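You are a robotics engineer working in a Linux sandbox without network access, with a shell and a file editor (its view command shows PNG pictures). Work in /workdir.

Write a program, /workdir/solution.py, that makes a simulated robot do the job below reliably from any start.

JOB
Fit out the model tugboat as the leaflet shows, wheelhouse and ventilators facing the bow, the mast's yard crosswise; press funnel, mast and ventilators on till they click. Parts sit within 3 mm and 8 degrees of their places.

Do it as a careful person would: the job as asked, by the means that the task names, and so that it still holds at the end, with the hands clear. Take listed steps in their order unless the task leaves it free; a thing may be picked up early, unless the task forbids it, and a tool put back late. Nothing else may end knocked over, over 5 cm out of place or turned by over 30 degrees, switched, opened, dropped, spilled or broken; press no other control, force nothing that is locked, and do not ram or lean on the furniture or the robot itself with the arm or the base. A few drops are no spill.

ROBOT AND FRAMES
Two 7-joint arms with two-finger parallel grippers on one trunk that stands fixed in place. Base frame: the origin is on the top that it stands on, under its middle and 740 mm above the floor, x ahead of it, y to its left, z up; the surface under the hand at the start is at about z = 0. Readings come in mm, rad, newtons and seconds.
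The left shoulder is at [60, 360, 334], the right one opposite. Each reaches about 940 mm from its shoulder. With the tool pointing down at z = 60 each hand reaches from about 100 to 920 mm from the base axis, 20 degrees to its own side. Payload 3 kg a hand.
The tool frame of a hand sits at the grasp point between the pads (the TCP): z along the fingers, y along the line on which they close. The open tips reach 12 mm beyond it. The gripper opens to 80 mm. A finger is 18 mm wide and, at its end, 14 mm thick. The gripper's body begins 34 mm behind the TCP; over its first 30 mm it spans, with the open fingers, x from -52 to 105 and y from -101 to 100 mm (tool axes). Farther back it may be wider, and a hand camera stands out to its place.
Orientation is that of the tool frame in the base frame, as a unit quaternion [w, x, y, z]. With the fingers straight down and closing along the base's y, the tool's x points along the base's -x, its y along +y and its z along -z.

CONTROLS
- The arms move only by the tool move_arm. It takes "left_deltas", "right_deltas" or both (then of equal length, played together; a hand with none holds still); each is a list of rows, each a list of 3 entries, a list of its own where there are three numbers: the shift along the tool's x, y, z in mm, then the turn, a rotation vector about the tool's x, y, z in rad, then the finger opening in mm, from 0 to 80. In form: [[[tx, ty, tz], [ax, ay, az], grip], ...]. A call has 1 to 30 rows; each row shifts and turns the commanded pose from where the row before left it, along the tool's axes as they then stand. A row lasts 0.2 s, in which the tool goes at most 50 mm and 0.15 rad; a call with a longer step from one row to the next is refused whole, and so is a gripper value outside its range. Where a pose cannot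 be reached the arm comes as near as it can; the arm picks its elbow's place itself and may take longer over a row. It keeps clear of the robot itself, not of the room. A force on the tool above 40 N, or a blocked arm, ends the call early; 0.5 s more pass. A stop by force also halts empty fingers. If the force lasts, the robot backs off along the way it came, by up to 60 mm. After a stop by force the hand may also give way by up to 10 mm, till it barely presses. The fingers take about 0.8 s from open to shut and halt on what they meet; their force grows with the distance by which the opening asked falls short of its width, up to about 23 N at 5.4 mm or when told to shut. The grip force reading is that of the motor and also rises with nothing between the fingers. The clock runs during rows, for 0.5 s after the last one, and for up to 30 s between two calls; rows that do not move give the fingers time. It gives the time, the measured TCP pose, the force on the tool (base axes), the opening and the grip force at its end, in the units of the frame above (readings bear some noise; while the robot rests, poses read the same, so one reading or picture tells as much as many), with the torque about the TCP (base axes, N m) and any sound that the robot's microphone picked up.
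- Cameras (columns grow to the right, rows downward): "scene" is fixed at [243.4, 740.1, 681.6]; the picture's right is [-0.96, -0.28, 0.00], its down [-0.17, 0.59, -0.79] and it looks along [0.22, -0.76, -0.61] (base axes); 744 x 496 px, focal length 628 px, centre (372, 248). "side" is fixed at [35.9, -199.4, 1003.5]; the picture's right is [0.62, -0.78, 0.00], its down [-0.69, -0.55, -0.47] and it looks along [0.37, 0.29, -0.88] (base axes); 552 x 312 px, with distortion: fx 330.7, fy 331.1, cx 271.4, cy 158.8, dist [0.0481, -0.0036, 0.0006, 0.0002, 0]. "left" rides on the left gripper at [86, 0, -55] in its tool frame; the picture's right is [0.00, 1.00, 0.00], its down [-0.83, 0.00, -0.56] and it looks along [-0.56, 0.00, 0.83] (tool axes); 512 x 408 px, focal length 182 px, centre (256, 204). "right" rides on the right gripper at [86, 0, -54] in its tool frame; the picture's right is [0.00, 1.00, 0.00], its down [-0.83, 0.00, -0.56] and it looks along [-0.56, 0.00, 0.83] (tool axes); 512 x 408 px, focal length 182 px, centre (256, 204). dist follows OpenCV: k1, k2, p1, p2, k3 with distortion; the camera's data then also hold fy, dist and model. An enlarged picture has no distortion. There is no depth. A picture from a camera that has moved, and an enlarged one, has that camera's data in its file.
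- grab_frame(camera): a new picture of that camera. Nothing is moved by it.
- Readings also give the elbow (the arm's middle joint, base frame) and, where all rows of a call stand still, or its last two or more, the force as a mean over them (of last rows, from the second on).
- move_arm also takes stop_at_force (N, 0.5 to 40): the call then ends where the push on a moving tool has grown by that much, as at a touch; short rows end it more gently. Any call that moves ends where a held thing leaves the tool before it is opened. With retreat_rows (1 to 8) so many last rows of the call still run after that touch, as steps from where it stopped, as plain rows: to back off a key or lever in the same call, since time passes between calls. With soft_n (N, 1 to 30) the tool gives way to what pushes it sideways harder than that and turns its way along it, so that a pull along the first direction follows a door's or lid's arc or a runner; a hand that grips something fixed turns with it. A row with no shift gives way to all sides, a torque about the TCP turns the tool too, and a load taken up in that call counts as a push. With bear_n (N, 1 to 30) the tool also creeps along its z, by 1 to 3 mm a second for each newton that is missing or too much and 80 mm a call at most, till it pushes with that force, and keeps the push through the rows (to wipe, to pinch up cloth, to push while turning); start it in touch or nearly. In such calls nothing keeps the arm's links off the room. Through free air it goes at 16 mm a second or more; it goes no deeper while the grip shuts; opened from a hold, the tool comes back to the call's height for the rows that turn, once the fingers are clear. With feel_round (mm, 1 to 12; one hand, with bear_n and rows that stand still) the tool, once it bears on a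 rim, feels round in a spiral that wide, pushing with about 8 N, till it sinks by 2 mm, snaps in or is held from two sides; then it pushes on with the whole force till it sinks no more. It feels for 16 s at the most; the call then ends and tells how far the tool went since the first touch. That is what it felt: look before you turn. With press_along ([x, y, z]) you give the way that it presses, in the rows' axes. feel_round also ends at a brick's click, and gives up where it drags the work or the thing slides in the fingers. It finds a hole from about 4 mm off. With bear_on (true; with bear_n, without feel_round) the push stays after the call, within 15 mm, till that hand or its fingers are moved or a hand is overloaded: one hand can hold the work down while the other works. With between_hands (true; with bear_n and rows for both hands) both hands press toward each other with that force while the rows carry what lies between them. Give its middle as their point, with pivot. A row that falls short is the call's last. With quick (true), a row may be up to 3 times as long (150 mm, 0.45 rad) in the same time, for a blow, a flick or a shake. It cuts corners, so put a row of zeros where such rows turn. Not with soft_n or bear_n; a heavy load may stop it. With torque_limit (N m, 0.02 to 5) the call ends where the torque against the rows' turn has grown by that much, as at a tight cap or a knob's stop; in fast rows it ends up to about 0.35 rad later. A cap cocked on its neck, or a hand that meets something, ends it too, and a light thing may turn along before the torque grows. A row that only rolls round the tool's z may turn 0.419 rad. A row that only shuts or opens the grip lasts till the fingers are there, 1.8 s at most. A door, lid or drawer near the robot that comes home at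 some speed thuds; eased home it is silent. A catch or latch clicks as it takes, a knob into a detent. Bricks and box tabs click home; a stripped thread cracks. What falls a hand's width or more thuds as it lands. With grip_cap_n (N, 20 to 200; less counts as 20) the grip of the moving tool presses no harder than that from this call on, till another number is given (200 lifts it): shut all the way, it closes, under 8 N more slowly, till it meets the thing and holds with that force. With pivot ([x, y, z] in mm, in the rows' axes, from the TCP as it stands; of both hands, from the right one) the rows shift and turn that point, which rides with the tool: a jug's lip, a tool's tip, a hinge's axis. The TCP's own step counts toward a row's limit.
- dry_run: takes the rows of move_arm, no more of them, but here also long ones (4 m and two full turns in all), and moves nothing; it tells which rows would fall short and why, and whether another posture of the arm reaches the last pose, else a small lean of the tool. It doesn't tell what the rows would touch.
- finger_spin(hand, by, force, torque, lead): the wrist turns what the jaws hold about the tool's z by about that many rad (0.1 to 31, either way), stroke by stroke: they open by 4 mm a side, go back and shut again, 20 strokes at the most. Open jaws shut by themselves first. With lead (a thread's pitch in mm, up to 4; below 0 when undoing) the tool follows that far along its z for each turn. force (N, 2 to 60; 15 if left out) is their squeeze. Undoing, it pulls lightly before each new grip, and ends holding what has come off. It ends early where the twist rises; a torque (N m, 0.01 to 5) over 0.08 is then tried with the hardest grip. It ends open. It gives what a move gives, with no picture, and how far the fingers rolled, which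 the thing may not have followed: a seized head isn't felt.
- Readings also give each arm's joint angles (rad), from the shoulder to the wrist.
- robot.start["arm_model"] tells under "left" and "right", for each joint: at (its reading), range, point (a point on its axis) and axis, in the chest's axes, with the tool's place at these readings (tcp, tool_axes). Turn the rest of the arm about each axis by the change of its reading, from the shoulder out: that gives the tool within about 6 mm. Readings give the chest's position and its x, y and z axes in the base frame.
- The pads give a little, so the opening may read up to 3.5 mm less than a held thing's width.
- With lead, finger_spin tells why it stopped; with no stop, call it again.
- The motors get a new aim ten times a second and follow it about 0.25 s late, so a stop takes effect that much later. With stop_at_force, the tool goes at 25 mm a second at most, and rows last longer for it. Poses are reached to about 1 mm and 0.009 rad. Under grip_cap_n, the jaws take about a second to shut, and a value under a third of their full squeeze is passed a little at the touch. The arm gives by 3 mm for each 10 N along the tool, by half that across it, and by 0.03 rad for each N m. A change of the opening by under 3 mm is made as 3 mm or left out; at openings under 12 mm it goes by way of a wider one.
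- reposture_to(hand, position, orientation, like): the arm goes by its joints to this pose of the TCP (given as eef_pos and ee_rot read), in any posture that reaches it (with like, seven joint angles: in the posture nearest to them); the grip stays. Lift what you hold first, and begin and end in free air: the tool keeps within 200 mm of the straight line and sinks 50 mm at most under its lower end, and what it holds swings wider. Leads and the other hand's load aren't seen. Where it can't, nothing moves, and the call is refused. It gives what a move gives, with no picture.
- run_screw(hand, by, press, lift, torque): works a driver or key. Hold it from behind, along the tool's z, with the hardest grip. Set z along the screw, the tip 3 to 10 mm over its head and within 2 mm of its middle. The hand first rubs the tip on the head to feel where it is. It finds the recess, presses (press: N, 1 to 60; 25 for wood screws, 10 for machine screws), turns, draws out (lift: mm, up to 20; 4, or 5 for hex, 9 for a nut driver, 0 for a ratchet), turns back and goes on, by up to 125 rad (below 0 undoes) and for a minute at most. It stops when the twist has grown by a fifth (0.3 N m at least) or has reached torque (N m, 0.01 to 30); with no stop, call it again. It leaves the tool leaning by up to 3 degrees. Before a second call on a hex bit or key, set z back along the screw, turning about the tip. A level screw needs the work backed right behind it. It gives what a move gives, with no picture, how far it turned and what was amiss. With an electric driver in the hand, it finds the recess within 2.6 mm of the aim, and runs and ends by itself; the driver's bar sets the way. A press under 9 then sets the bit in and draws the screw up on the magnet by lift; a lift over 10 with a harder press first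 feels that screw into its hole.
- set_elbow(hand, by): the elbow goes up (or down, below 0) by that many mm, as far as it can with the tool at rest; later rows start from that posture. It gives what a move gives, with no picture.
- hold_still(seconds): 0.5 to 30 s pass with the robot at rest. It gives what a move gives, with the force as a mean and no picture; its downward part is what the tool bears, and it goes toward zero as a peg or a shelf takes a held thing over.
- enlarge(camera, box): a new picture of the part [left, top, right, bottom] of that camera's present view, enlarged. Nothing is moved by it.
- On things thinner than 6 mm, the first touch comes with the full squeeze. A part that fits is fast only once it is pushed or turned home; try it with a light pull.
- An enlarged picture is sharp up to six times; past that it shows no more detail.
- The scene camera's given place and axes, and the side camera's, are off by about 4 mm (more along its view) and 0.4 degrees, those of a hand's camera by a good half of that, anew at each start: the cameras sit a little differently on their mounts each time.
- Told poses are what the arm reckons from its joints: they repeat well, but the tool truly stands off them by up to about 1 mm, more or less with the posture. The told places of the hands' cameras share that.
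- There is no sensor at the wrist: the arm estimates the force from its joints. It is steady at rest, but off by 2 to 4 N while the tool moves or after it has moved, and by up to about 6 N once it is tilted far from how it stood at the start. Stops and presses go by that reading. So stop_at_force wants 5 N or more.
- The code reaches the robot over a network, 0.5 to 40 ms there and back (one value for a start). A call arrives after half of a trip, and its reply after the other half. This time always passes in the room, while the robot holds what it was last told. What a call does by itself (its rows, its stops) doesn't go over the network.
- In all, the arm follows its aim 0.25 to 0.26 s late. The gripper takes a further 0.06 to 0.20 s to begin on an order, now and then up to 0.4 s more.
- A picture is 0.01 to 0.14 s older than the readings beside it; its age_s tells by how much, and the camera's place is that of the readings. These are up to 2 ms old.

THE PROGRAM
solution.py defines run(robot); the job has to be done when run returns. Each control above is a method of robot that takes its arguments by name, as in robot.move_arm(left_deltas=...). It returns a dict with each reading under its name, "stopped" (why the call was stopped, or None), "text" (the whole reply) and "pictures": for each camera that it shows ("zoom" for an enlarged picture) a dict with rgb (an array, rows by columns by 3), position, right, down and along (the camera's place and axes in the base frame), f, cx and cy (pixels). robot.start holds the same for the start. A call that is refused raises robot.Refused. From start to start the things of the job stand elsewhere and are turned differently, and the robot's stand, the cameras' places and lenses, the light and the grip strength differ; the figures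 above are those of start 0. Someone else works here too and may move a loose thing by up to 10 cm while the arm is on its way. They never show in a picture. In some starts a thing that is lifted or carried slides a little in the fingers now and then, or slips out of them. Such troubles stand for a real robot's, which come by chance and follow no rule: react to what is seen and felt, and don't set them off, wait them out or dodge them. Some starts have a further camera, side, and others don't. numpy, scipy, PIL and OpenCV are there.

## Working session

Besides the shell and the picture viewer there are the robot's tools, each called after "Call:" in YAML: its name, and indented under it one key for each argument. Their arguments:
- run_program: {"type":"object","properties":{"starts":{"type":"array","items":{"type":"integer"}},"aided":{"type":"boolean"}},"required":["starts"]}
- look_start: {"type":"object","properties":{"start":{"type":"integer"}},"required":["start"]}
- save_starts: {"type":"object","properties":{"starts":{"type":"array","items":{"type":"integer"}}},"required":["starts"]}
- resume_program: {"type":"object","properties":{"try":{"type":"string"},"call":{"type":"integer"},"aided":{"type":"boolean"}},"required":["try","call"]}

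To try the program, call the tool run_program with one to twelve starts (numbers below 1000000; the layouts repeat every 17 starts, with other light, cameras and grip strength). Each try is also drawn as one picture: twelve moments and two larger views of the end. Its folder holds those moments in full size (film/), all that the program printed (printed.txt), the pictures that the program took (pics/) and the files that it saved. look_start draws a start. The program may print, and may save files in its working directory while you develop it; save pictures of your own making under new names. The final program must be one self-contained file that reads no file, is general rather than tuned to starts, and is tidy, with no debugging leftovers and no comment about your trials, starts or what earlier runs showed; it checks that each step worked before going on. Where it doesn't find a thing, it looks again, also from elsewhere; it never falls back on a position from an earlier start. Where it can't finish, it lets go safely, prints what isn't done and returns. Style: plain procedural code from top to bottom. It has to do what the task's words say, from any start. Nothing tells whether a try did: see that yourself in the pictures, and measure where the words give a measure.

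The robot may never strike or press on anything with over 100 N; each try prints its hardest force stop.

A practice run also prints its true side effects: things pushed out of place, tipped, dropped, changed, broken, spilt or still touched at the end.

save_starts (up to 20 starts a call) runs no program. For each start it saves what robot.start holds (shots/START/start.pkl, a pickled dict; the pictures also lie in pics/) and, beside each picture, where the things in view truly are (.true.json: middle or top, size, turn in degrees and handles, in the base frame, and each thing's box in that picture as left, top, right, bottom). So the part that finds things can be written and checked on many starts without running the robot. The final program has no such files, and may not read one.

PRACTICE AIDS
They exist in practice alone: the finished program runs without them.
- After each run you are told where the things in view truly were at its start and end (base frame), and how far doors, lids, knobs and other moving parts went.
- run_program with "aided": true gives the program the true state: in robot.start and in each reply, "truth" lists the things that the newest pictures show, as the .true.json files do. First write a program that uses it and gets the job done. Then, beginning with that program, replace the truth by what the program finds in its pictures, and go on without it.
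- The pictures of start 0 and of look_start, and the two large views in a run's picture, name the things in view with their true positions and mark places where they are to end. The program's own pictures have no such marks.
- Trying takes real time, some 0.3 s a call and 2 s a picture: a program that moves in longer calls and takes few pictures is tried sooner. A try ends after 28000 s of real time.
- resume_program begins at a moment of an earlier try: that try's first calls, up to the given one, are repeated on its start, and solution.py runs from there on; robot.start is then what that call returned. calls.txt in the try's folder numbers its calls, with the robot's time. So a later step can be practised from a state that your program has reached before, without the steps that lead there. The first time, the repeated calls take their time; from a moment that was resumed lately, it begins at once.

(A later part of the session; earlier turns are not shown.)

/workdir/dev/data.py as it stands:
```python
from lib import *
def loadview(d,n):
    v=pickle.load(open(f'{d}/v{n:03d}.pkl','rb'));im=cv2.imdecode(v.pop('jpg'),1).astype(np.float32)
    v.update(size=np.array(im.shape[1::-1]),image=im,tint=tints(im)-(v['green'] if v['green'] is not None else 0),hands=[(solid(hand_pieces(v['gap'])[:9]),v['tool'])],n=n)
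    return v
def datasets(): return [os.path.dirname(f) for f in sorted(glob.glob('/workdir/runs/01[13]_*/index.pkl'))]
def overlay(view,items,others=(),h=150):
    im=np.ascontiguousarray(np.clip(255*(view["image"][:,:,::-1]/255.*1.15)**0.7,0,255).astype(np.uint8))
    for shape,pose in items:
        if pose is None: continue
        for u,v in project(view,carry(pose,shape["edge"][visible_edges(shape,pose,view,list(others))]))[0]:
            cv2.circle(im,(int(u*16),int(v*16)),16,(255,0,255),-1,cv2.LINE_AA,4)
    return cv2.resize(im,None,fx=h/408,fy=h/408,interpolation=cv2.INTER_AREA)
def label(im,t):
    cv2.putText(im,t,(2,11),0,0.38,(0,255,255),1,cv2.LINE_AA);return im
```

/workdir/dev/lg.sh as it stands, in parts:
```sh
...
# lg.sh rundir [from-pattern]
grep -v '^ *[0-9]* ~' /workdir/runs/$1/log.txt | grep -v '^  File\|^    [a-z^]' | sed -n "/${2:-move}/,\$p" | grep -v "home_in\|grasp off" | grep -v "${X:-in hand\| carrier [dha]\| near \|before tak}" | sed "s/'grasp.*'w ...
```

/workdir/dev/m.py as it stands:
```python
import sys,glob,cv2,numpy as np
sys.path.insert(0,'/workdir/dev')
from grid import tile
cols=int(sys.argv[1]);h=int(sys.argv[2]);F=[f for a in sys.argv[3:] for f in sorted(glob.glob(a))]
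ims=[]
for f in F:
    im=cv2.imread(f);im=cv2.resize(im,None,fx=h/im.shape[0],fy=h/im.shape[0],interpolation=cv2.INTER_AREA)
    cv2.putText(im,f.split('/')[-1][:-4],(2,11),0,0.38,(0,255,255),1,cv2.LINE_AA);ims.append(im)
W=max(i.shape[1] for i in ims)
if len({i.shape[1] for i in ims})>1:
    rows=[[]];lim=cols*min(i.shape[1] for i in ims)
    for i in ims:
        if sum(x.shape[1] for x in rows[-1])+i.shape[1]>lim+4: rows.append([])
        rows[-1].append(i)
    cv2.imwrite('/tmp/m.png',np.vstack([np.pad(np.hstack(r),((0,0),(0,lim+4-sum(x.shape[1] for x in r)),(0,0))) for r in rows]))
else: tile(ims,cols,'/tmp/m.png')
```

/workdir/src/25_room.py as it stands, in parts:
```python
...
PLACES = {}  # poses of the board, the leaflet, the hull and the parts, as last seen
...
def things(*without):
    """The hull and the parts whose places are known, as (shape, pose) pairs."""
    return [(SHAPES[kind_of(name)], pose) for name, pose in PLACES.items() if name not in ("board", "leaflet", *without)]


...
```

Call:
run_program:
  starts: [3,9,12,2,4,5]
  aided: true

```text
start 3: the program ran to its end; ended at 878 s after 624 calls; force stops 0; side effects: none; picture: runs/020_start3/film.png
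truly, at the start (base frame, mm): deckhouse middle [205.0, 221.0, 25.0], turned -108.0 degrees; wheelhouse middle [229.0, -58.0, 34.0], turned -39.0 degrees; towing winch middle [286.0, -212.0, 24.0], turned 138.0 degrees; lifeboat middle [306.0, -39.0, 23.0], turned 47.0 degrees; funnel middle [330.0, 175.0, 23.0], turned -84.0 degrees; cowl ventilator middle [174.0, 138.0, 7.0], turned 2.0 degrees; cowl ventilator middle [285.0, 97.0, 16.0], turned -151.0 degrees; mast middle [233.0, -232.0, 14.0], turned 118.0 degrees; tugboat leaflet middle [615.0, -29.0, 133.0], turned -89.0 degrees; tugboat hull middle [410.0, -9.0, 47.0], turned -90.0 degrees; green project board middle [355.0, -9.0, 9.0], turned -90.0 degrees
truly, at the end (base frame, mm): deckhouse middle [410.0, 0.0, 93.0], turned -89.0 degrees; wheelhouse middle [410.0, 44.0, 126.0], turned -89.0 degrees; towing winch middle [410.0, -89.0, 90.0], turned 90.0 degrees; lifeboat middle [411.0, -131.0, 89.0], turned -90.0 degrees; funnel middle [410.0, -8.0, 135.0], turned -89.0 degrees; cowl ventilator middle [395.0, -48.0, 120.0], turned -90.0 degrees; cowl ventilator middle [425.0, -48.0, 120.0], turned -89.0 degrees; mast middle [410.0, 97.0, 135.0], turned 89.0 degrees
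Not done: funnel is not in its place

start 9: the program ran to its end; ended at 1475 s after 950 calls; force stops 1, the hardest at 40 N; side effects: none; picture: runs/020_start9/film.png
truly, at the start (base frame, mm): deckhouse middle [175.0, 59.0, 27.0], turned 141.0 degrees; wheelhouse middle [262.0, 171.0, 34.0], turned -50.0 degrees; towing winch middle [273.0, 36.0, 24.0], turned 20.0 degrees; lifeboat middle [181.0, -170.0, 23.0], turned 99.0 degrees; funnel middle [177.0, 256.0, 23.0], turned -76.0 degrees; cowl ventilator middle [277.0, -11.0, 16.0], turned 129.0 degrees; cowl ventilator middle [154.0, 203.0, 12.0], turned 180.0 degrees; mast middle [250.0, -195.0, 14.0], turned -70.0 degrees; tugboat leaflet middle [569.0, -37.0, 133.0], turned -93.0 degrees; tugboat hull middle [360.0, -9.0, 47.0], turned -90.0 degrees; green project board middle [305.0, -9.0, 9.0], turned -90.0 degrees
truly, at the end (base frame, mm): deckhouse middle [360.0, 1.0, 93.0], turned -90.0 degrees; wheelhouse middle [361.0, 45.0, 126.0], turned -90.0 degrees; towing winch middle [360.0, -89.0, 90.0], turned 90.0 degrees; lifeboat middle [360.0, -131.0, 89.0], turned -90.0 degrees; funnel middle [360.0, -7.0, 135.0], turned 40.0 degrees; cowl ventilator middle [375.0, -47.0, 120.0], turned -89.0 degrees; cowl ventilator middle [134.0, 241.0, 7.0], turned -179.0 degrees; mast middle [360.0, 97.0, 135.0], turned 90.0 degrees
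vent 2: no arm gets there
vent 2: no arm gets there
vent 2: no arm gets there
vent 2: no arm gets there
vent 2: no arm gets there
vent 2: no arm gets there
vent 2: no arm gets there
vent 2: no arm gets there
vent 2: no arm gets there
vent 2: no arm gets there
Not done: vent 2 is not in its place

start 12: the program ran to its end; ended at 1734 s after 1180 calls; force stops 0; side effects: none; picture: runs/020_start12/film.png
truly, at the start (base frame, mm): deckhouse middle [130.0, 84.0, 27.0], turned -129.0 degrees; wheelhouse middle [99.0, -65.0, 30.0], turned -128.0 degrees; towing winch middle [244.0, -276.0, 24.0], turned 98.0 degrees; lifeboat middle [193.0, -184.0, 23.0], turned 16.0 degrees; funnel middle [224.0, 212.0, 23.0], turned -81.0 degrees; cowl ventilator middle [235.0, 260.0, 16.0], turned 142.0 degrees; cowl ventilator middle [269.0, 286.0, 7.0], turned 101.0 degrees; mast middle [117.0, -172.0, 12.0], turned -116.0 degrees; tugboat leaflet middle [519.0, 10.0, 133.0], turned -87.0 degrees; tugboat hull middle [310.0, -9.0, 47.0], turned -90.0 degrees; green project board middle [255.0, -9.0, 9.0], turned -90.0 degrees
truly, at the end (base frame, mm): deckhouse middle [310.0, 1.0, 93.0], turned -90.0 degrees; wheelhouse middle [310.0, 44.0, 126.0], turned -90.0 degrees; towing winch middle [310.0, -90.0, 90.0], turned 90.0 degrees; lifeboat middle [310.0, -131.0, 89.0], turned -90.0 degrees; funnel middle [310.0, -7.0, 135.0], turned -75.0 degrees; cowl ventilator middle [325.0, -47.0, 120.0], turned -90.0 degrees; cowl ventilator middle [295.0, -47.0, 120.0], turned -89.0 degrees; mast middle [310.0, 97.0, 135.0], turned -90.0 degrees
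vent 1: no arm gets there
winch: the arm does not get there
mast: no arm gets there
mast: it has left the fingers
mast: the fingers met something
mast: the fingers met something
mast: the fingers met something
mast: the fingers met something
The tugboat is fitted out.

start 2: the program ran to its end; ended at 1117 s after 761 calls; force stops 0; side effects: none; picture: runs/020_start2/film.png
truly, at the start (base frame, mm): deckhouse middle [203.0, 52.0, 27.0], turned 106.0 degrees; wheelhouse middle [230.0, -229.0, 34.0], turned -162.0 degrees; towing winch middle [276.0, -129.0, 24.0], turned 75.0 degrees; lifeboat middle [226.0, -304.0, 23.0], turned -44.0 degrees; funnel middle [287.0, 195.0, 23.0], turned 24.0 degrees; cowl ventilator middle [277.0, -14.0, 16.0], turned -129.0 degrees; cowl ventilator middle [286.0, 47.0, 16.0], turned 0.0 degrees; mast middle [287.0, -308.0, 14.0], turned -96.0 degrees; tugboat leaflet middle [560.0, -102.0, 133.0], turned -91.0 degrees; tugboat hull middle [360.0, -59.0, 47.0], turned -90.0 degrees; green project board middle [305.0, -59.0, 9.0], turned -90.0 degrees
truly, at the end (base frame, mm): deckhouse middle [360.0, -49.0, 93.0], turned -90.0 degrees; wheelhouse middle [360.0, -6.0, 126.0], turned -90.0 degrees; towing winch middle [360.0, -139.0, 90.0], turned -90.0 degrees; lifeboat middle [360.0, -181.0, 89.0], turned -90.0 degrees; funnel middle [360.0, -57.0, 135.0], turned -97.0 degrees; cowl ventilator middle [345.0, -98.0, 120.0], turned -90.0 degrees; cowl ventilator middle [375.0, -98.0, 120.0], turned -89.0 degrees; mast middle [360.0, 47.0, 135.0], turned 90.0 degrees
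wheelhouse: it is no longer there
The tugboat is fitted out.

start 4: the program ran to its end; ended at 1181 s after 827 calls; force stops 1, the hardest at 40 N; side effects: none; picture: runs/020_start4/film.png
truly, at the start (base frame, mm): deckhouse middle [418.0, 221.0, 26.0], turned -110.0 degrees; wheelhouse middle [484.0, -292.0, 34.0], turned -16.0 degrees; towing winch middle [332.0, -181.0, 24.0], turned -16.0 degrees; lifeboat middle [284.0, -291.0, 23.0], turned -97.0 degrees; funnel middle [156.0, -22.0, 14.0], turned 2.0 degrees; cowl ventilator middle [220.0, -80.0, 16.0], turned -11.0 degrees; cowl ventilator middle [224.0, 211.0, 16.0], turned -67.0 degrees; mast middle [258.0, -186.0, 14.0], turned -97.0 degrees; tugboat leaflet middle [627.0, -29.0, 133.0], turned -91.0 degrees; tugboat hull middle [410.0, -59.0, 47.0], turned -90.0 degrees; green project board middle [355.0, -59.0, 9.0], turned -90.0 degrees
truly, at the end (base frame, mm): deckhouse middle [411.0, -49.0, 93.0], turned -90.0 degrees; wheelhouse middle [410.0, -6.0, 126.0], turned -90.0 degrees; towing winch middle [411.0, -139.0, 90.0], turned 90.0 degrees; lifeboat middle [412.0, -181.0, 89.0], turned -90.0 degrees; funnel middle [411.0, -57.0, 135.0], turned 57.0 degrees; cowl ventilator middle [426.0, -97.0, 120.0], turned -90.0 degrees; cowl ventilator middle [396.0, -97.0, 120.0], turned -90.0 degrees; mast middle [410.0, 47.0, 135.0], turned 90.0 degrees
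vent 2: the boat is not where it was seen
vent 2: the boat is not where it was seen
vent 2: the boat is not where it was seen
The tugboat is fitted out.

start 5: the program ran to its end; ended at 1336 s after 875 calls; force stops 1, the hardest at 40 N; side effects: none; picture: runs/020_start5/film.png
truly, at the start (base frame, mm): deckhouse middle [162.0, 124.0, 25.0], turned 24.0 degrees; wheelhouse middle [179.0, -144.0, 34.0], turned 95.0 degrees; towing winch middle [253.0, -113.0, 24.0], turned -65.0 degrees; lifeboat middle [283.0, -421.0, 23.0], turned 88.0 degrees; funnel middle [440.0, 61.0, 23.0], turned -160.0 degrees; cowl ventilator middle [335.0, 104.0, 16.0], turned -116.0 degrees; cowl ventilator middle [385.0, 109.0, 16.0], turned 122.0 degrees; mast middle [243.0, -378.0, 14.0], turned 31.0 degrees; tugboat leaflet middle [575.0, -159.0, 133.0], turned -90.0 degrees; tugboat hull middle [360.0, -159.0, 47.0], turned -90.0 degrees; green project board middle [305.0, -159.0, 9.0], turned -90.0 degrees
truly, at the end (base frame, mm): deckhouse middle [361.0, -149.0, 93.0], turned -90.0 degrees; wheelhouse middle [360.0, -105.0, 126.0], turned -90.0 degrees; towing winch middle [361.0, -239.0, 90.0], turned -90.0 degrees; lifeboat middle [360.0, -281.0, 89.0], turned -90.0 degrees; funnel middle [361.0, -157.0, 135.0], turned -73.0 degrees; cowl ventilator middle [346.0, -197.0, 120.0], turned -89.0 degrees; cowl ventilator middle [376.0, -197.0, 120.0], turned -90.0 degrees; mast middle [361.0, -53.0, 135.0], turned 90.0 degrees
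winch: it is not between the fingers as it should be
The tugboat is fitted out.
```

```bash
cd /workdir; cp solution.py dev/sol_020.py; for s in 9 4 5; do echo "== $s"; grep -v "home_in\|in hand" runs/020_start$s/log.txt | grep -B7 -A2 "limit\|over 40\|above 40\|too high\|blocked" | cut -c1-190 | head -24; done; grep -h "^ *[0-9]* !" runs/020_*/log.txt | sed 's/.*g [0-9.]* //; s/[0-9.]\+/N/g' | sort | uniq -c | sort -rn | cut -c1-170 | head -20
```

```text
== 9
 769 ~ mov l t481.3 [198.4 -84.1 131.6|-75.3 -130.5 -22.3] F [-1.2 -1.6  0.3] g 48.70   
 770 ~ rep l t483.2 [219.4 -13.7 133.9|-157.7 -64.6 -28.0] F [-0.3 -1.1  2.2] g 48.70   
 771 ~ mov l t483.9 [219.4 -13.7 133.6|-156.6 -65.5 -27.4] F [ 0.8 -1.   1.8] g 48.70   
 773 ~ mov l t485.3 [275.9 -70.6 133.3|-157.0 -65.3 -27.8] F [0.8 0.7 1.4] g 48.70   
 778 inspect vent 1 0.66 [266.0 3.2 16.6|39.5 82.1 -40.3]
 785 move vent 1 None
 834 ~ rep l t513.2 [296.5 -42.8 172.2|169.1 0.2 61.8] F [ 0.9 -2.3  2.6] g 48.70   
 836 ! mov l t515.1 [297.1 -42.8 87.5|169.1 -0.2 61.8] F [ 0.2 -1.8  4.2] g 48.70  row 6 (left hand): the force on the tool passed its limit at 40 N (the readings are from after  
 836 ! no way left 2 35 35 [296.8 -42.6 82.2|169.1 -0.0 61.6] [ 1.17  0.29 -0.03  2.48 -1.5   0.62 -0.61]
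 839 ~ mov l t517.4 [297.1 -42.3 177.1|169.2 -0.2 61.5] F [ 1.5 -1.1  3.6] g 48.70   
== 4
1336 ~ mov l t897.4 [224.2 -81.1 114.9|20.8 165.0 7.2] F [-2.6  2.6  0.9] g 11.90   
1340 ~ rep l t899.8 [323.4 -94.4 183.1|108.2 97.1 57.2] F [ 0.7  1.3 -1.2] g 11.90   
1343 ~ rep l t902.0 [382.3 -158.8 185.9|138.6 -8.1 109.4] F [0.5 5.5 3.5] g 11.90   
1345 ~ mov l t903.4 [381.7 -158.6 140.8|138.7 -8.9 110.2] F [-0.1  2.5  0.9] g 11.90   
1348 ~ mov l t905.5 [381.3 -159.0 100.9|138.3 -8.7 109.4] F [0.4 3.4 2.3] g 11.90 {'stop_at_force': 8}  
1351 ~ mov l t907.7 [382.0 -159.3 90.4|138.6 -7.8 109.6] F [-1.   4.4  5.9] g 11.90 {'stop_at_force': 6}  
1354 ~ mov l t909.4 [383.2 -158.3 91.0|138.8 -7.4 109.6] F [0.2 5.5 4.1] g 26.40   
1356 ! mov l t910.8 [366.5 -156.2 94.6|138.6 -6.7 109.9] F [-0.5  2.1  3.8] g 26.70  row 5 (left hand): the force on the tool passed its limit at 40 N (the readings are from after  
1360 ~ mov l t912.6 [366.4 -156.4 184.3|138.7 -7.1 109.8] F [0.1 3.9 1.8] g 26.70   
1362 ~ rep l t914.9 [497.1 133.7 312.1|-118.9 -86.0 -87.2] F [ 1.2  1.3 -1.6] g 26.70   
== 5
 925 ~ mov r t602.3 [344.9 -204.4 133.9|-81.6 -80.1 -62.0] F [-2.2  0.2  3. ] g 12.00   
 926 carrier deckhouse 0.92 [-0.1 0.0 0.1|0.0 -0.0 0.0]
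 928 ~ mov r t603.5 [344.5 -204.4 127.6|-81.2 -79.7 -61.7] F [-1.6  1.   2.5] g 12.00   
 932 ! mov r t606.1 [344.5 -204.0 116.3|-80.5 -80.3 -61.7] F [-1.6  1.3  1.7] g 12.00 {'stop_at_force': 8} row 10 (right hand): the force on the tool changed by as much as was asked; the com
 932 down [-0.3   0.4   0.52]
 939 ~ mov r t609.0 [345.0 -203.8 116.3|-80.5 -80.7 -61.6] F [ 0.4 -1.2  6.6] g 12.00 {'bear_n': 14}  
 947 ~ mov r t611.9 [345.4 -203.9 116.0|-80.7 -80.8 -61.5] F [-0.5  2.3 13.5] g 12.00 {'bear_n': 19}  
 950 ! mov r t613.1 [345.4 -204.0 115.0|-81.2 -81.5 -60.7] F [-1.2  1.4  2.6] g 12.00 {'bear_n': 24} row 4 (right hand): the force on the tool passed its limit at 40 N (the readings are from
 951 pressed True [ 0.6   0.4  -0.78] [0.3 -0.5 -0.7|-0.3 0.3 0.7]
 953 ~ mov r t614.5 [345.0 -203.7 115.4|-80.9 -80.9 -61.0] F [-1.8  1.4  3.4] g 18.10   
     22 {'bear_n': N}  heard: snap
     20 {'stop_at_force': N} row N (right hand): the force on the tool changed by as much as was asked; the commanded pose n 
     17 {'stop_at_force': N} row N (left hand): the force on the tool changed by as much as was asked; the commanded pose no 
     13 {'stop_at_force': N} row N (left hand): the force on the tool changed by as much as was asked; the commanded pose n 
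     12 {'stop_at_force': N} row N (right hand): the force on the tool changed by as much as was asked; the commanded pose  
      3 {'bear_n': N, 'feel_round': N} row N (left hand): it sank and bears again, or is held from two sides; the commanded pose is n 
      2 N ! refused right [N N N|-N N N] [ N  N -N  N  N  N -N] from [ N  N -N  N  N  N -N]
      2  stopped (left hand): the arm was blocked; the commanded pose is now the measured one 
      2  row N (left hand): the force on the tool passed its limit at N N (the readings are from after  
      1 {'bear_n': N} row N (right hand): the force on the tool passed its limit at N N (the readings are from after heard: snap
      1 N ! refused right [N N N|-N N N] [ N  N -N  N  N  N -N] from [ N  N  N  N  N  N -N]
      1 N ! refused right [N N N|-N N N] [ N  N -N  N  N  N -N] from [ N  N  N  N  N  N  -N]
      1 N ! refused right [N N N|-N N N] [ N  N -N  N  N  N -N] from [ N  N  N  N  N   N -N ]
      1 N ! refused right [N N N|-N N N] [ N  N -N  N  N  N -N] from [ N  N   N  N  N  N -N]
      1 N ! refused right [N N N|-N N N] [ N  N -N  N   N  N -N] from [ N  N  N   N  N  N -N ]
      1 N ! refused right [N N N|-N N N] [ N  N -N    N  N    N -N] from [ N  N -N  N  N    N -N]
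      1 N ! refused left [N -N N|N N N] [ N  N  N  N -N  N -N] from [ N  N  N  N -N  N -N]
      1 N ! refused left [N -N N|N N N] [ N  N  N  N -N  N -N] from [ N  N  N  N -N  N  N]
      1 N ! refused left [N -N N|N N N] [ N  N  N  N -N  N -N] from [ N  N  N   N -N  N -N]
      1 N ! refused left [N -N N|N N N] [ N  N  N    N -N    N  N] from [N N N N N  N N]
```

```bash
cd /workdir && grep -B3 -A1 "blocked" runs/020_*/log.txt | cut -c10-170; echo; grep "after \|pressed" runs/020_start3/log.txt | cut -c1-120; echo; grep -B6 "SETBACK" runs/020_start4/log.txt | grep -v " ~ " | cut -c1-150; echo; grep -B3 "SETBACK" runs/020_start2/log.txt runs/020_start5/log.txt | cut -c10-170
```

```text
start12/log.txt- 453 ~ mov r t231.0 [304.8 -410.0 379.9|0.2 -179.9 0.2] F [-0.1 -0.6 -0.3] g 80.00   
start12/log.txt- 455 ~ mov r t232.3 [305.0 -409.8 530.3|-0.2 179.9 -0.2] F [-0.7 -1.8 -1.9] g 80.00   
start12/log.txt- 456 ~ mov l t233.6 [304.4 410.3 380.6|0.0 179.9 -0.2] F [ 1.2 -0.6 -1.1] g 80.00   
start12/log.txt: 457 ! rep l t235.1 [397.0 337.0 418.6|1.1 -179.3 0.5] F [-0.5  1.7  0.1] g 80.00  stopped (left hand): the arm was blocked; the commanded pose i
start12/log.txt- 457 ! no way left 3 35 -58.07 [269.4 -339.0 310.0|0.0 -175.0 -0.0] [1.26 0.64 0.   1.19 0.08 1.34 1.24]
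start12/log.txt: 458 ! rep l t236.1 [399.6 335.9 417.9|1.1 -179.3 0.4] F [-0.6  1.5 -1.2] g 80.00  stopped (left hand): the arm was blocked; the commanded pose i
start12/log.txt- 458 ! no way left 3 -13.69 -57.81 [269.4 -339.0 310.0|-0.0 -175.0 0.0] [ 0.82  0.74  0.69  1.18 -0.37  1.37  1.45]
start12/log.txt: 459 ! rep l t237.0 [400.2 334.6 417.9|1.1 -179.2 0.5] F [-0.6  0.9 -0.1] g 80.00  stopped (left hand): the arm was blocked (hand on something ou
start12/log.txt- 459 ! no way left 2 -12.63 -58.07 [269.4 -339.0 310.0|-0.0 -175.0 -0.0] [ 1.7   0.75 -0.69  1.17  0.54  1.42  1.04]

 451 pressed False [ 0.37 -0.58  0.27] [-0.5 -0.2 0.4|0.0 -0.3 0.4]
 456 carrier after 0.83 [0.0 0.2 -0.1|0.0 0.1 -0.0]
 456 after deckhouse 0.80 0.76 0.58 0.45
 530 pressed False [-0.07 -1.04 -0.79] [-0.9 0.3 -0.9|0.1 -0.6 -0.4]
 534 carrier after 0.80 [-0.1 0.5 0.0|0.2 -0.3 -0.3]
 534 after wheelhouse 0.67 0.63 1.44 0.48
 615 pressed True [0.97 0.04 0.75] [0.2 -0.7 0.8|0.4 -0.3 0.1]
 619 carrier after 0.87 [-4.6 -0.5 -0.0|-0.1 -0.0 0.0]
 619 after funnel 0.56 0.20 6.08 2.81
 751 pressed True [ 0.51  0.19 -0.83] [0.2 -0.3 -0.8|0.4 -0.1 0.3]
 756 carrier after 0.89 [0.1 -0.2 -0.0|0.0 -0.1 0.2]
 756 after vent 1 0.80 0.66 0.63 1.22
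 971 pressed True [ 0.12  0.21 -0.83] [0.4 -0.1 -0.7|0.0 -0.7 0.2]
 977 carrier after 0.89 [-0.3 -0.3 -0.1|-0.1 0.0 0.1]
 977 after vent 2 0.78 0.89 0.96 1.32
1049 pressed False [-0.31  0.04 -0.61] [-0.2 -0.5 -0.7|-0.6 0.5 -0.4]
1053 carrier after 0.94 [0.0 0.3 -0.2|0.0 0.0 0.0]
1053 after winch 0.73 0.76 0.86 1.04
1197 pressed False [ 0.63 -0.03 -0.68] [0.1 -0.9 -0.5|-0.3 -0.3 -0.0]
1203 carrier after 0.83 [0.3 -0.2 -0.3|0.1 0.0 -0.0]
1203 after lifeboat 0.92 0.58 0.75 0.70
1289 pressed True [ 0.37 -0.14  0.13] [0.6 0.0 0.3|0.1 -0.5 -1.6]
1294 carrier after 0.84 [-0.0 0.0 -0.4|-0.1 -0.3 -0.1]
1294 after mast 0.68 0.72 0.30 2.54
1311 carrier after 0.74 [-0.3 0.7 -0.8|0.0 -0.0 0.2]
1311 after wheelhouse 0.72 0.72 1.06 1.20
1316 carrier after 0.99 [-0.2 -0.2 1.4|0.3 0.1 -0.2]
1316 after winch 0.78 0.62 0.60 0.63
1324 carrier after 0.98 [-0.0 -0.2 0.1|0.1 0.0 -0.0]
1324 after lifeboat 0.95 0.62 0.40 0.43

 899 in hand vent 2 0.83 [0.6 -0.0 -0.3|1.2 -0.3 1.6] 0.83 [-2.4 0.5 14.5|169.9 43.1 14.7] [-2.3 0.4 14.4|170.0 43.2 15.0]
 911 carrier deckhouse 0.32 [2.9 3.7 -0.4|-0.0 -0.1 0.1]
 911 SETBACK vent 2 the boat is not where it was seen
--
 974 in hand vent 2 0.81 [0.8 0.2 -0.6|2.8 0.5 2.6] 0.81 [-3.8 0.7 15.1|168.4 41.2 15.5] [-3.7 0.7 14.9|168.3 41.5 15.7]
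 986 carrier deckhouse 0.33 [2.7 0.3 -0.8|-0.3 -0.1 1.2]
 986 SETBACK vent 2 the boat is not where it was seen
--
1055 in hand vent 2 0.81 [1.5 0.2 -0.8|3.0 -0.2 2.3] 0.81 [-4.1 0.7 15.2|168.6 41.7 14.0] [-3.7 0.7 14.9|168.4 41.9 14.4]
1066 carrier deckhouse 0.34 [2.4 0.7 -0.7|-0.4 -0.0 0.9]
1066 SETBACK vent 2 the boat is not where it was seen

start2/log.txt- 446 ~ rep l t244.0 [230.5 -229.7 120.9|-177.3 -28.0 0.2] F [0.7 2.  0.1] g 53.60   
start2/log.txt- 447 ~ mov l t245.0 [231.3 -229.3 105.3|-177.0 -27.2 -0.2] F [1.5 1.3 0.4] g 53.60   
start2/log.txt- 448 before taking 0.20 0.07 [5.9 1.6 -0.1|-0.0 -0.0 -1.1]
start2/log.txt: 448 SETBACK wheelhouse it is no longer there

start5/log.txt-1001 grasp off [-0.6 0.3 0.5|0.3 0.1 0.2]
start5/log.txt-1003 ~ mov l t654.6 [251.8 -112.5 33.3|-34.7 165.6 2.6] F [0.2 0.4 0.8] g 0.00   
start5/log.txt-1004 ~ mov l t656.1 [251.8 -112.5 33.3|-34.7 165.6 2.6] F [0.2 0.3 0.8] g 30.00   
start5/log.txt:1004 SETBACK winch it is not between the fingers as it should be
```

```bash
cd /workdir && grep -v "home_in\|grasp off\|~" runs/020_start12/log.txt | grep -n "" | sed -n '/move mast/,$p' | sed "s/'grasp.*'width'/w/; s/'goal.*'hand'//; s/'//g; s/row [0-9]* ([a-z]* hand): //; s/the force on the tool changed.*/touch/" | cut -c1-160 | head -75
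```

```text
181:1528 move mast None
182:1554 ! refused left [91.8 -193.6 207.0|155.9 90.0 -0.0] [ 0.58  0.31  0.95  2.17 -0.35  0.82 -0.34] from [ 0.74  0.36  0.7   2.26 -0.39  0.64 -0.62]
183:1557 ! no way left 2 35 34.69 [91.8 -193.6 72.0|155.9 90.0 -0.0] [ 0.72  0.65  0.77  2.15 -0.77  0.65 -0.07]
184:1560 ! refused left [91.8 -193.6 207.0|-127.3 -127.3 0.0] [ 0.6   0.31  0.94  2.17 -0.34  0.82  0.18] from [ 0.74  0.36  0.7   2.26 -0.39  0.64 -0.62]
185:1562 ! no way left 2 35 33.54 [91.8 -193.6 72.0|127.3 127.3 -0.0] [ 0.73  0.64  0.75  2.15 -0.76  0.64  0.45]
186:1565 ! refused left [151.5 -216.3 111.0|173.9 46.6 0.0] [ 0.78  0.54  0.64  2.07 -0.51  0.68 -0.87] from [ 0.74  0.36  0.7   2.26 -0.39  0.64 -0.62]
187:1568 ! no way left 2 35 35 [151.5 -216.3 81.0|173.9 46.6 -0.0] [ 0.8   0.61  0.61  2.06 -0.58  0.64 -0.82]
188:1571 ! refused left [151.5 -216.3 231.0|-155.9 -90.0 -0.0] [ 1.29  0.22  0.13  2.06 -0.04  0.87 -0.65] from [ 0.74  0.36  0.7   2.26 -0.39  0.64 -0.62]
189:1573 ! no way left 2 35 33.70 [151.5 -216.3 81.0|-155.9 -90.0 -0.0] [ 1.3   0.5   0.11  2.09 -0.1   0.55 -0.61]
190:1573 SETBACK mast no arm gets there
191:1581 inspect mast 0.79 [57.8 -167.7 7.3|-116.3 16.5 -129.0]
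192:1584 move mast None
193:1615 ! refused left [151.7 -216.7 231.0|-127.3 -127.3 -0.0] [ 1.31  0.22  0.11  2.05 -0.03  0.87 -0.14] from [1.26 0.06 0.06 2.3  0.3  0.76 0.64]
194:1618 ! no way left 3 35 34.49 [151.7 -216.7 81.0|-127.3 -127.3 -0.0] [ 1.32  0.5   0.09  2.09 -0.08  0.55 -0.1 ]
195:1628 before taking 0.86 0.64 [-0.1 -0.0 0.5|-0.4 0.1 -0.0]
196:1633 ! mov l t1134.8 [184.7 -194.8 21.2|127.4 -127.0 0.2] F [-1.6  4.3  1.2] g 0.00 {stop_at_force: 5} touch
197:1633 push mast [184.0 -194.7 21.0|-127.3 127.3 0.0] [-38.5   66.68   0.  ] 0.20
198:1653 inspect mast 0.19 [114.7 -125.5 13.5|97.7 48.9 -87.4]
199:1688 leaflet 0.88 [170.2 15.1 0.0|0.0 0.0 2.6]
200:1782 inspect mast 0.66 [58.3 -203.9 7.3|-94.8 -39.7 -96.4]
201:1788 move mast {cost: 6.08, w: 12.50, opening: 20.50, : left, final: True}
202:1802 before taking 0.83 0.71 [-0.1 -0.7 0.7|-0.2 0.0 -0.0]
203:1805 near mast 0.86 [0.4 0.2 0.3|0.0 0.2 -1.4]
204:1817 in hand mast 0.90 [-0.5 -0.0 -0.2|-0.5 0.3 -0.2] 0.90 [-30.6 -0.2 16.1|-1.8 102.7 -1.0] [-30.6 -0.2 16.1|-1.8 102.7 -1.0]
205:1821 ! rep l t1253.1 [162.2 -94.9 198.1|-100.5 -125.4 34.5] F [-0.7  3.1 -2.9] g 0.00  stopped (left hand): the held thing left the tool; the commanded pose
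206:1821 SETBACK mast it has left the fingers
207:1848 leaflet 0.87 [170.4 15.1 0.0|0.0 0.0 2.6]
208:1872 ! refused left [82.8 -139.3 303.7|-61.7 -148.9 -10.9] [1.43 0.05 0.02 2.05 0.22 1.33 0.58] from [ 0.99 -0.17  0.04  2.24  0.16  1.29  0.39]
209:1877 ! no way left 3 35 26.53 [82.8 -139.3 123.7|-61.7 -148.9 -10.9] [1.43 0.33 0.03 2.19 0.26 0.92 0.49]
210:1878 ! refused left [82.8 -139.3 303.7|-61.7 -148.9 -10.9] [0.69 0.06 0.77 2.06 0.18 1.32 0.61] from [ 1.12 -0.01  0.22  2.1   0.2   1.32  0.53]
211:1881 ! no way left 2 35 26.53 [82.8 -139.3 123.7|-61.7 -148.9 -10.9] [ 0.77  0.42  0.7   2.2  -0.06  0.9   0.72]
212:1882 ! refused left [108.7 -131.0 305.1|-59.8 -149.2 -9.4] [ 1.64  0.03 -0.25  2.08  0.23  1.33  0.54] from [ 1.12 -0.01  0.22  2.1   0.2   1.32  0.53]
213:1884 ! no way left 2 35 26.53 [82.8 -139.3 123.7|-61.7 -148.9 -10.9] [ 2.1   0.41 -0.65  2.17  0.55  1.01  0.29]
214:1897 inspect mast 0.63 [98.2 -137.2 7.9|-82.2 65.7 83.2]
215:1915 move mast {cost: 2.90, w: 12.50, opening: 17.50, : left, final: False}
216:1935 before taking 0.74 0.50 [0.0 -0.0 -0.2|0.0 -0.0 0.0]
217:1939 near mast 0.72 [0.6 0.0 0.3|-0.0 -0.1 -0.1]
218:1942 ! mov l t1345.0 [90.8 -113.7 21.8|-142.3 104.9 6.0] F [-1.   2.3 -0.8] g 17.80 {stop_at_force: 8} touch
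219:1943 SETBACK mast the fingers met something
220:1954 mount left [ 85.78   0.25 -56.16] 0.52
221:1955 board [255.63 -10.64   0.  ] -0.00 hull 288.23 [310.29  -9.9   76.  ] -0.00 0.76
222:1969 mount right [ 84.34  -1.26 -51.52] 0.51
223:1970 board [256.02  -9.33   0.  ] 0.00 hull 288.24 [310.44  -9.45  76.  ] -0.00 0.75
224:1990 leaflet 0.86 [170.1 15.6 0.0|0.0 0.0 2.6]
225:2018 inspect mast 0.63 [98.2 -137.4 7.9|-82.3 65.7 83.2]
226:2035 move mast {cost: 2.88, w: 12.50, opening: 17.50, : left, final: False}
227:2054 before taking 0.75 0.49 [-0.0 -0.0 0.1|0.0 -0.0 0.0]
228:2056 near mast 0.73 [0.6 -0.0 0.2|-0.0 -0.2 -0.1]
229:2060 ! mov l t1439.6 [91.1 -113.5 22.2|-142.4 104.7 6.2] F [ 0.3  1.5 -2.6] g 18.00 {stop_at_force: 8} touch
230:2061 SETBACK mast the fingers met something
231:2073 inspect mast 0.63 [98.3 -137.5 8.0|-60.7 -76.0 -52.2]
232:2091 move mast {cost: 2.96, w: 12.50, opening: 17.50, : left, final: False}
233:2109 before taking 0.74 0.46 [-0.0 -0.3 -0.1|-0.1 0.0 0.0]
234:2112 near mast 0.72 [-0.6 0.2 0.4|0.0 0.2 -0.1]
235:2118 ! mov l t1483.2 [91.2 -113.8 21.7|-142.0 104.7 5.7] F [-1.8  3.4 -1. ] g 17.90 {stop_at_force: 8} touch
236:2118 SETBACK mast the fingers met something
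237:2129 inspect mast 0.62 [98.1 -137.4 7.9|-82.3 65.7 83.2]
238:2147 move mast {cost: 2.88, w: 12.50, opening: 17.50, : left, final: False}
239:2169 before taking 0.76 0.49 [0.0 0.0 -0.2|0.1 -0.0 0.0]
240:2173 near mast 0.73 [0.6 0.1 0.3|-0.0 -0.1 -0.1]
241:2177 ! mov l t1525.1 [91.3 -113.9 21.9|-142.0 104.9 6.2] F [0.2 1.9 0.7] g 17.90 {stop_at_force: 8} touch
242:2178 SETBACK mast the fingers met something
243:2190 mount left [ 85.75   0.25 -56.17] 0.53
244:2191 board [255.77 -10.3    0.  ] 0.00 hull 288.54 [310.33  -9.69  76.  ] -0.00 0.75
245:2204 mount right [ 84.35  -1.25 -51.52] 0.51
246:2204 board [255.72  -9.09   0.  ] 0.00 hull 282.35 [310.22  -9.26  76.  ] -0.00 0.74
247:2223 leaflet 0.86 [170.6 15.0 0.0|0.0 0.0 2.6]
248:2248 inspect mast 0.63 [98.3 -137.5 7.9|-82.3 65.7 83.2]
249:2265 move mast {cost: 3.09, w: 12.50, opening: 17.50, : left, final: False}
250:2284 before taking 0.76 0.50 [0.0 0.3 0.3|0.1 -0.0 0.0]
251:2286 near mast 0.73 [0.7 -0.2 0.3|-0.0 -0.3 -0.1]
252:2296 in hand mast 0.64 [-0.2 -0.4 -0.0|-3.1 -0.4 0.3] 0.63 [25.1 -0.0 3.3|-2.0 -81.9 2.4] [25.0 0.0 3.5|-0.8 -82.3 1.0]
253:2312 in hand mast 0.64 [-0.3 -0.0 0.7|0.1 -0.3 0.0] 0.64 [25.6 0.0 2.4|-0.9 -81.8 1.1] [25.3 0.0 2.7|-0.9 -81.9 1.1]
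254:2317 ! mov l t1634.3 [159.1 -164.5 24.3|37.3 171.4 -11.6] F [ 0.9  0.8 -0.8] g 11.20 {stop_at_force: 6} touch
255:2329 inspect mast 0.63 [134.9 -154.7 16.8|115.1 -22.9 109.7]
```

```bash
cd /workdir && grep -n "move winch" -A16 runs/020_start5/log.txt | grep -v "home_in" | sed "s/'grasp.*'width'/w/; s/'goal.*'hand'//; s/'//g" | cut -c1-130 | head -17; grep "inspect winch" runs/020_start5/log.txt; ls runs/020_start5/*winch* | head -8; ls runs/020_start4/*vent2_carrier* | head -12; python dev/m.py 4 260 $(ls runs/020_start5/*winch_take* | head -1) $(ls runs/020_start5/*winch_near* | head -1) $(ls runs/020_start5/*winch_open* | head -1) $(ls runs/020_start4/*vent2_carrier* | head -4) $(ls runs/020_start3/*funnel_left*)
```

```text
437: 986 move winch {cost: 2.32, w: 16, opening: 30, : left, final: False}
438- 992 ~ mov l t643.3 [251.8 -74.3 148.6|0.5 -180.0 -0.0] F [ 1.5 -1.1 -0.7] g 29.70   
439- 993 ~ rep l t645.2 [239.6 -118.5 116.9|-36.3 165.5 4.1] F [ 0.1  2.8 -0.7] g 29.70   
440- 994 ~ mov l t646.0 [240.0 -118.1 102.4|-35.5 165.5 4.1] F [0.4 1.8 0.3] g 29.70   
441- 995 before taking 0.74 0.67 [0.1 -0.5 0.0|-0.0 0.0 0.0]
442- 997 ~ mov l t648.8 [246.4 -116.7 63.5|-35.7 165.3 3.6] F [0.7 0.5 0.1] g 29.70 {stop_at_force: 8}  
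443- 998 near winch 0.47 [0.3 -0.1 0.2|-0.0 -0.6 -0.8]
444- 999 ~ mov l t649.5 [246.6 -115.0 61.4|-35.7 165.3 3.6] F [ 0.9  0.7 -0.3] g 29.70   
446-1001 ~ mov l t653.1 [251.8 -112.5 33.4|-34.7 165.6 2.6] F [0.1 0.4 0.8] g 29.70 {stop_at_force: 8}  
447-1001 grasp off [-0.6 0.3 0.5|0.3 0.1 0.2]
448-1003 ~ mov l t654.6 [251.8 -112.5 33.3|-34.7 165.6 2.6] F [0.2 0.4 0.8] g 0.00   
449-1004 ~ mov l t656.1 [251.8 -112.5 33.3|-34.7 165.6 2.6] F [0.2 0.3 0.8] g 30.00   
450-1004 SETBACK winch it is not between the fingers as it should be
451-1005 ~ mov l t657.8 [243.6 -116.2 77.6|-34.7 165.6 2.6] F [ 1.8  0.9 -2.9] g 30.00   
452-1008 ~ mov l t659.5 [244.0 -115.4 106.8|-34.7 165.6 2.6] F [ 1.3  0.7 -1.8] g 30.00   
453-1009 ~ rep l t661.1 [252.3 -152.4 149.0|0.0 179.7 0.2] F [ 0.5  1.1 -0.7] g 30.00   
--
 354 inspect winch 0.61 [252.4 -113.8 9.2|0.4 -0.4 -65.5]
 979 inspect winch 0.77 [252.6 -112.2 9.1|0.4 0.2 -65.5]
1017 inspect winch 0.40 [251.3 -113.3 40.5|-1.7 155.7 10.8]
1134 inspect winch 0.67 [230.5 -36.0 9.2|-0.5 0.8 132.9]
runs/020_start5/s026_winch_inspect.jpg
runs/020_start5/s104_winch_inspect.jpg
runs/020_start5/s105_winch_take.jpg
runs/020_start5/s106_winch_near.jpg
runs/020_start5/s107_winch_open.jpg
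runs/020_start5/s109_winch_inspect.jpg
runs/020_start5/s123_winch_inspect.jpg
runs/020_start5/s124_winch_take.jpg
runs/020_start4/s107_vent2_carrier.jpg
runs/020_start4/s115_vent2_carrier.jpg
runs/020_start4/s123_vent2_carrier.jpg
runs/020_start4/s164_vent2_carrier.jpg
runs/020_start4/s166_vent2_carrier.jpg
runs/020_start4/s168_vent2_carrier.jpg
```

View /tmp/m.png

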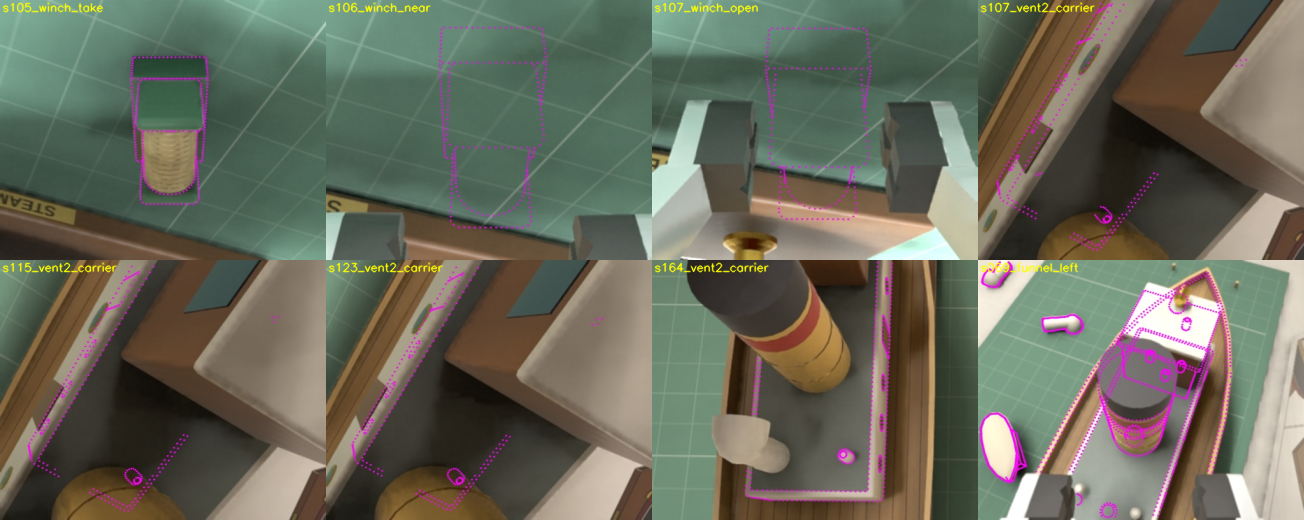

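```bash
cd /workdir/dev && export OMP_NUM_THREADS=1 OPENBLAS_NUM_THREADS=1 && grep -B7 -m1 "carrier deckhouse 0.32" ../runs/020_start4/log.txt | cut -c1-130; cat > t3.py <<'E'
from data import *
ims=[]
for n in (106,107,164):
    v=loadview('../runs/020_start4',n);print(v['f'],v['centre'],v['eye'],v['to_camera'][2,:3],v['places']['deckhouse'][:3,3])
    PLACES.clear();PLACES.update(v['places']);ims.append(overlay(v,things('vent 2'),h=408))
cv2.imwrite('/tmp/m.png',np.hstack(ims))
E
python t3.py; grep -n "enlarge" ../runs/020_start4/calls.txt | sed -n '106,107p' | cut -c1-200
```

```text
 892 ~ mov l t591.1 [394.9 -97.9 116.2|-85.6 -148.1 -8.2] F [-3.3  0.4  0.3] g 11.90   
 898 ~ mov l t594.0 [395.5 -98.1 176.0|-85.2 -148.5 -8.1] F [ 0.9 -0.4 -3.1] g 11.90   
 899 in hand vent 2 0.83 [0.6 -0.0 -0.3|1.2 -0.3 1.6] 0.83 [-2.4 0.5 14.5|169.9 43.1 14.7] [-2.3 0.4 14.4|170.0 43.2 15.0]
 901 ~ mov l t595.2 [395.8 -97.0 221.1|-85.2 -148.5 -8.1] F [-0.5  0.5 -2.2] g 11.90   
 903 ~ rep l t596.1 [424.0 -98.4 225.8|-86.9 -146.7 -5.8] F [ 1.6  0.7 -0.7] g 11.90   
 906 ~ mov l t597.4 [424.0 -97.1 166.1|-87.6 -146.1 -5.6] F [ 1.6 -0.7 -0.2] g 11.90   
 909 ~ mov l t599.0 [381.9 -140.1 176.3|-87.6 -146.1 -5.6] F [ 0.2  0.9 -2.9] g 11.90   
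 911 carrier deckhouse 0.32 [2.9 3.7 -0.4|-0.0 -0.1 0.1]
692.7 [ 249.8 -130.1] [359.59 -35.38 244.79] [ 0.21 -0.35 -0.91] [409.25 -48.88  75.02]
557.0 [-15.8 376.7] [350.2  -75.03 244.98] [ 0.17 -0.37 -0.91] [409.25 -48.88  75.02]
689.0 [469.8 300.2] [ 467.52 -123.74  276.79] [-0.    0.17 -0.99] [409.41 -48.76  75.56]
404:404 594.0 s enlarge
409:409 599.0 s enlarge
```

View /tmp/m.png

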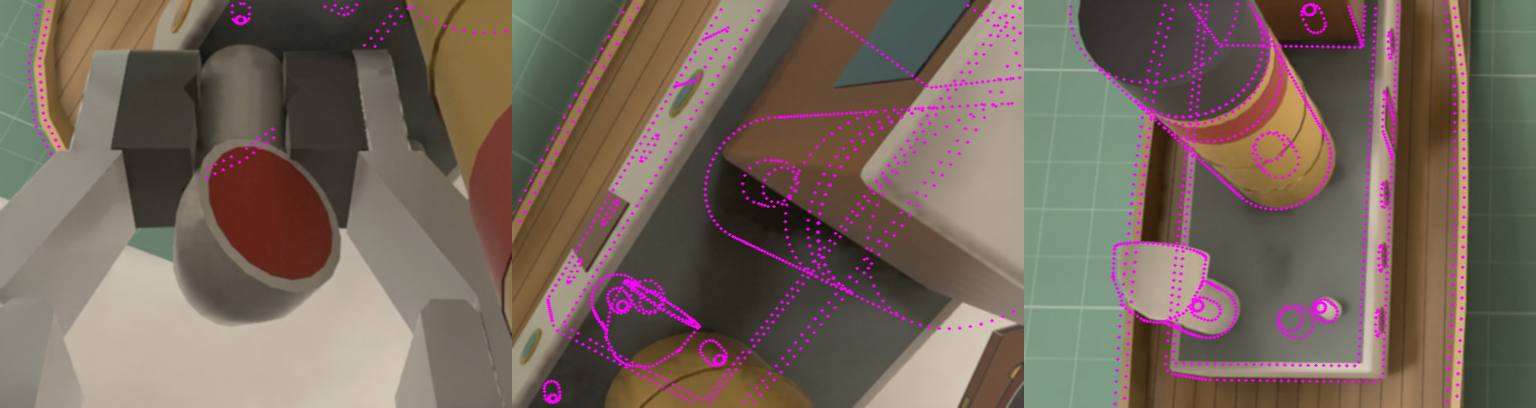

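```bash
cd /workdir/runs/020_start4 && ls pics | wc -l; ls pics | sed -n '1,6p'; ls pics | grep -E "^(40[4-9]|410)" ; for f in $(ls pics/*.json | grep -E "/(40[89])"); do echo $f; cat $f | tr -d ' \n' | cut -c1-400; echo; done; sed -n '404,411p' calls.txt | cut -c1-200
```

```text
438
000_left.json
000_left.png
000_right.json
000_right.png
000_scene.json
000_scene.png
406_zoom.json
406_zoom.png
407_zoom.json
407_zoom.png
408_zoom.json
408_zoom.png
pics/408_zoom.json
{"position":[334.5,211.4,390.1],"right":[-0.0014,1.0,0.0009],"down":[0.9693,0.0011,0.2457],"along":[0.2457,0.0013,-0.9693],"f":678.9,"cx":261.6,"cy":232.0,"age_s":0.044}

404 594.0 s enlarge
405 595.2 s move_arm
406 596.1 s reposture_to
407 597.4 s move_arm
408 599.0 s move_arm
409 599.0 s enlarge
410 600.2 s move_arm
411 601.2 s reposture_to
```

```bash
cd /workdir/runs/020_start4 && python - <<'E'
import glob,json,re
F=sorted(glob.glob('pics/*zoom.json'),key=lambda f:int(re.findall(r'\d+',f)[0]));print(len(F),F[0],F[-1])
for f in F:
    j=json.load(open(f))
    if abs(j['f']-557)<3 or abs(j['f']-692.7)<.5: print(f,j['position'],j['along'],j['f'],j['cx'],j['cy'],j['age_s'])
E
grep -c enlarge calls.txt; ls v*.pkl | wc -l
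```

```text
215 pics/013_zoom.json pics/873_zoom.json
pics/062_zoom.json [396.7, 263.9, 223.1] [0.2525, 0.0003, -0.9676] 557.3 387.9 319.0 0.054
pics/443_zoom.json [357.3, -31.6, 185.2] [0.2053, -0.3476, -0.9149] 692.7 257.9 -129.6 0.049
pics/446_zoom.json [356.5, -32.5, 244.5] [0.2123, -0.3488, -0.9129] 692.7 250.3 -129.6 0.047
pics/451_zoom.json [347.5, -71.7, 244.9] [0.1728, -0.3713, -0.9123] 557.0 -15.3 377.2 0.04
pics/514_zoom.json [356.8, -30.1, 186.4] [0.2084, -0.345, -0.9153] 692.7 263.6 -133.5 0.042
pics/517_zoom.json [355.6, -30.4, 246.1] [0.2079, -0.3466, -0.9147] 692.7 250.3 -133.5 0.052
pics/862_zoom.json [325.5, 33.5, 305.6] [0.5637, 0.0022, -0.8259] 692.7 408.5 331.7 0.043
215
215
```

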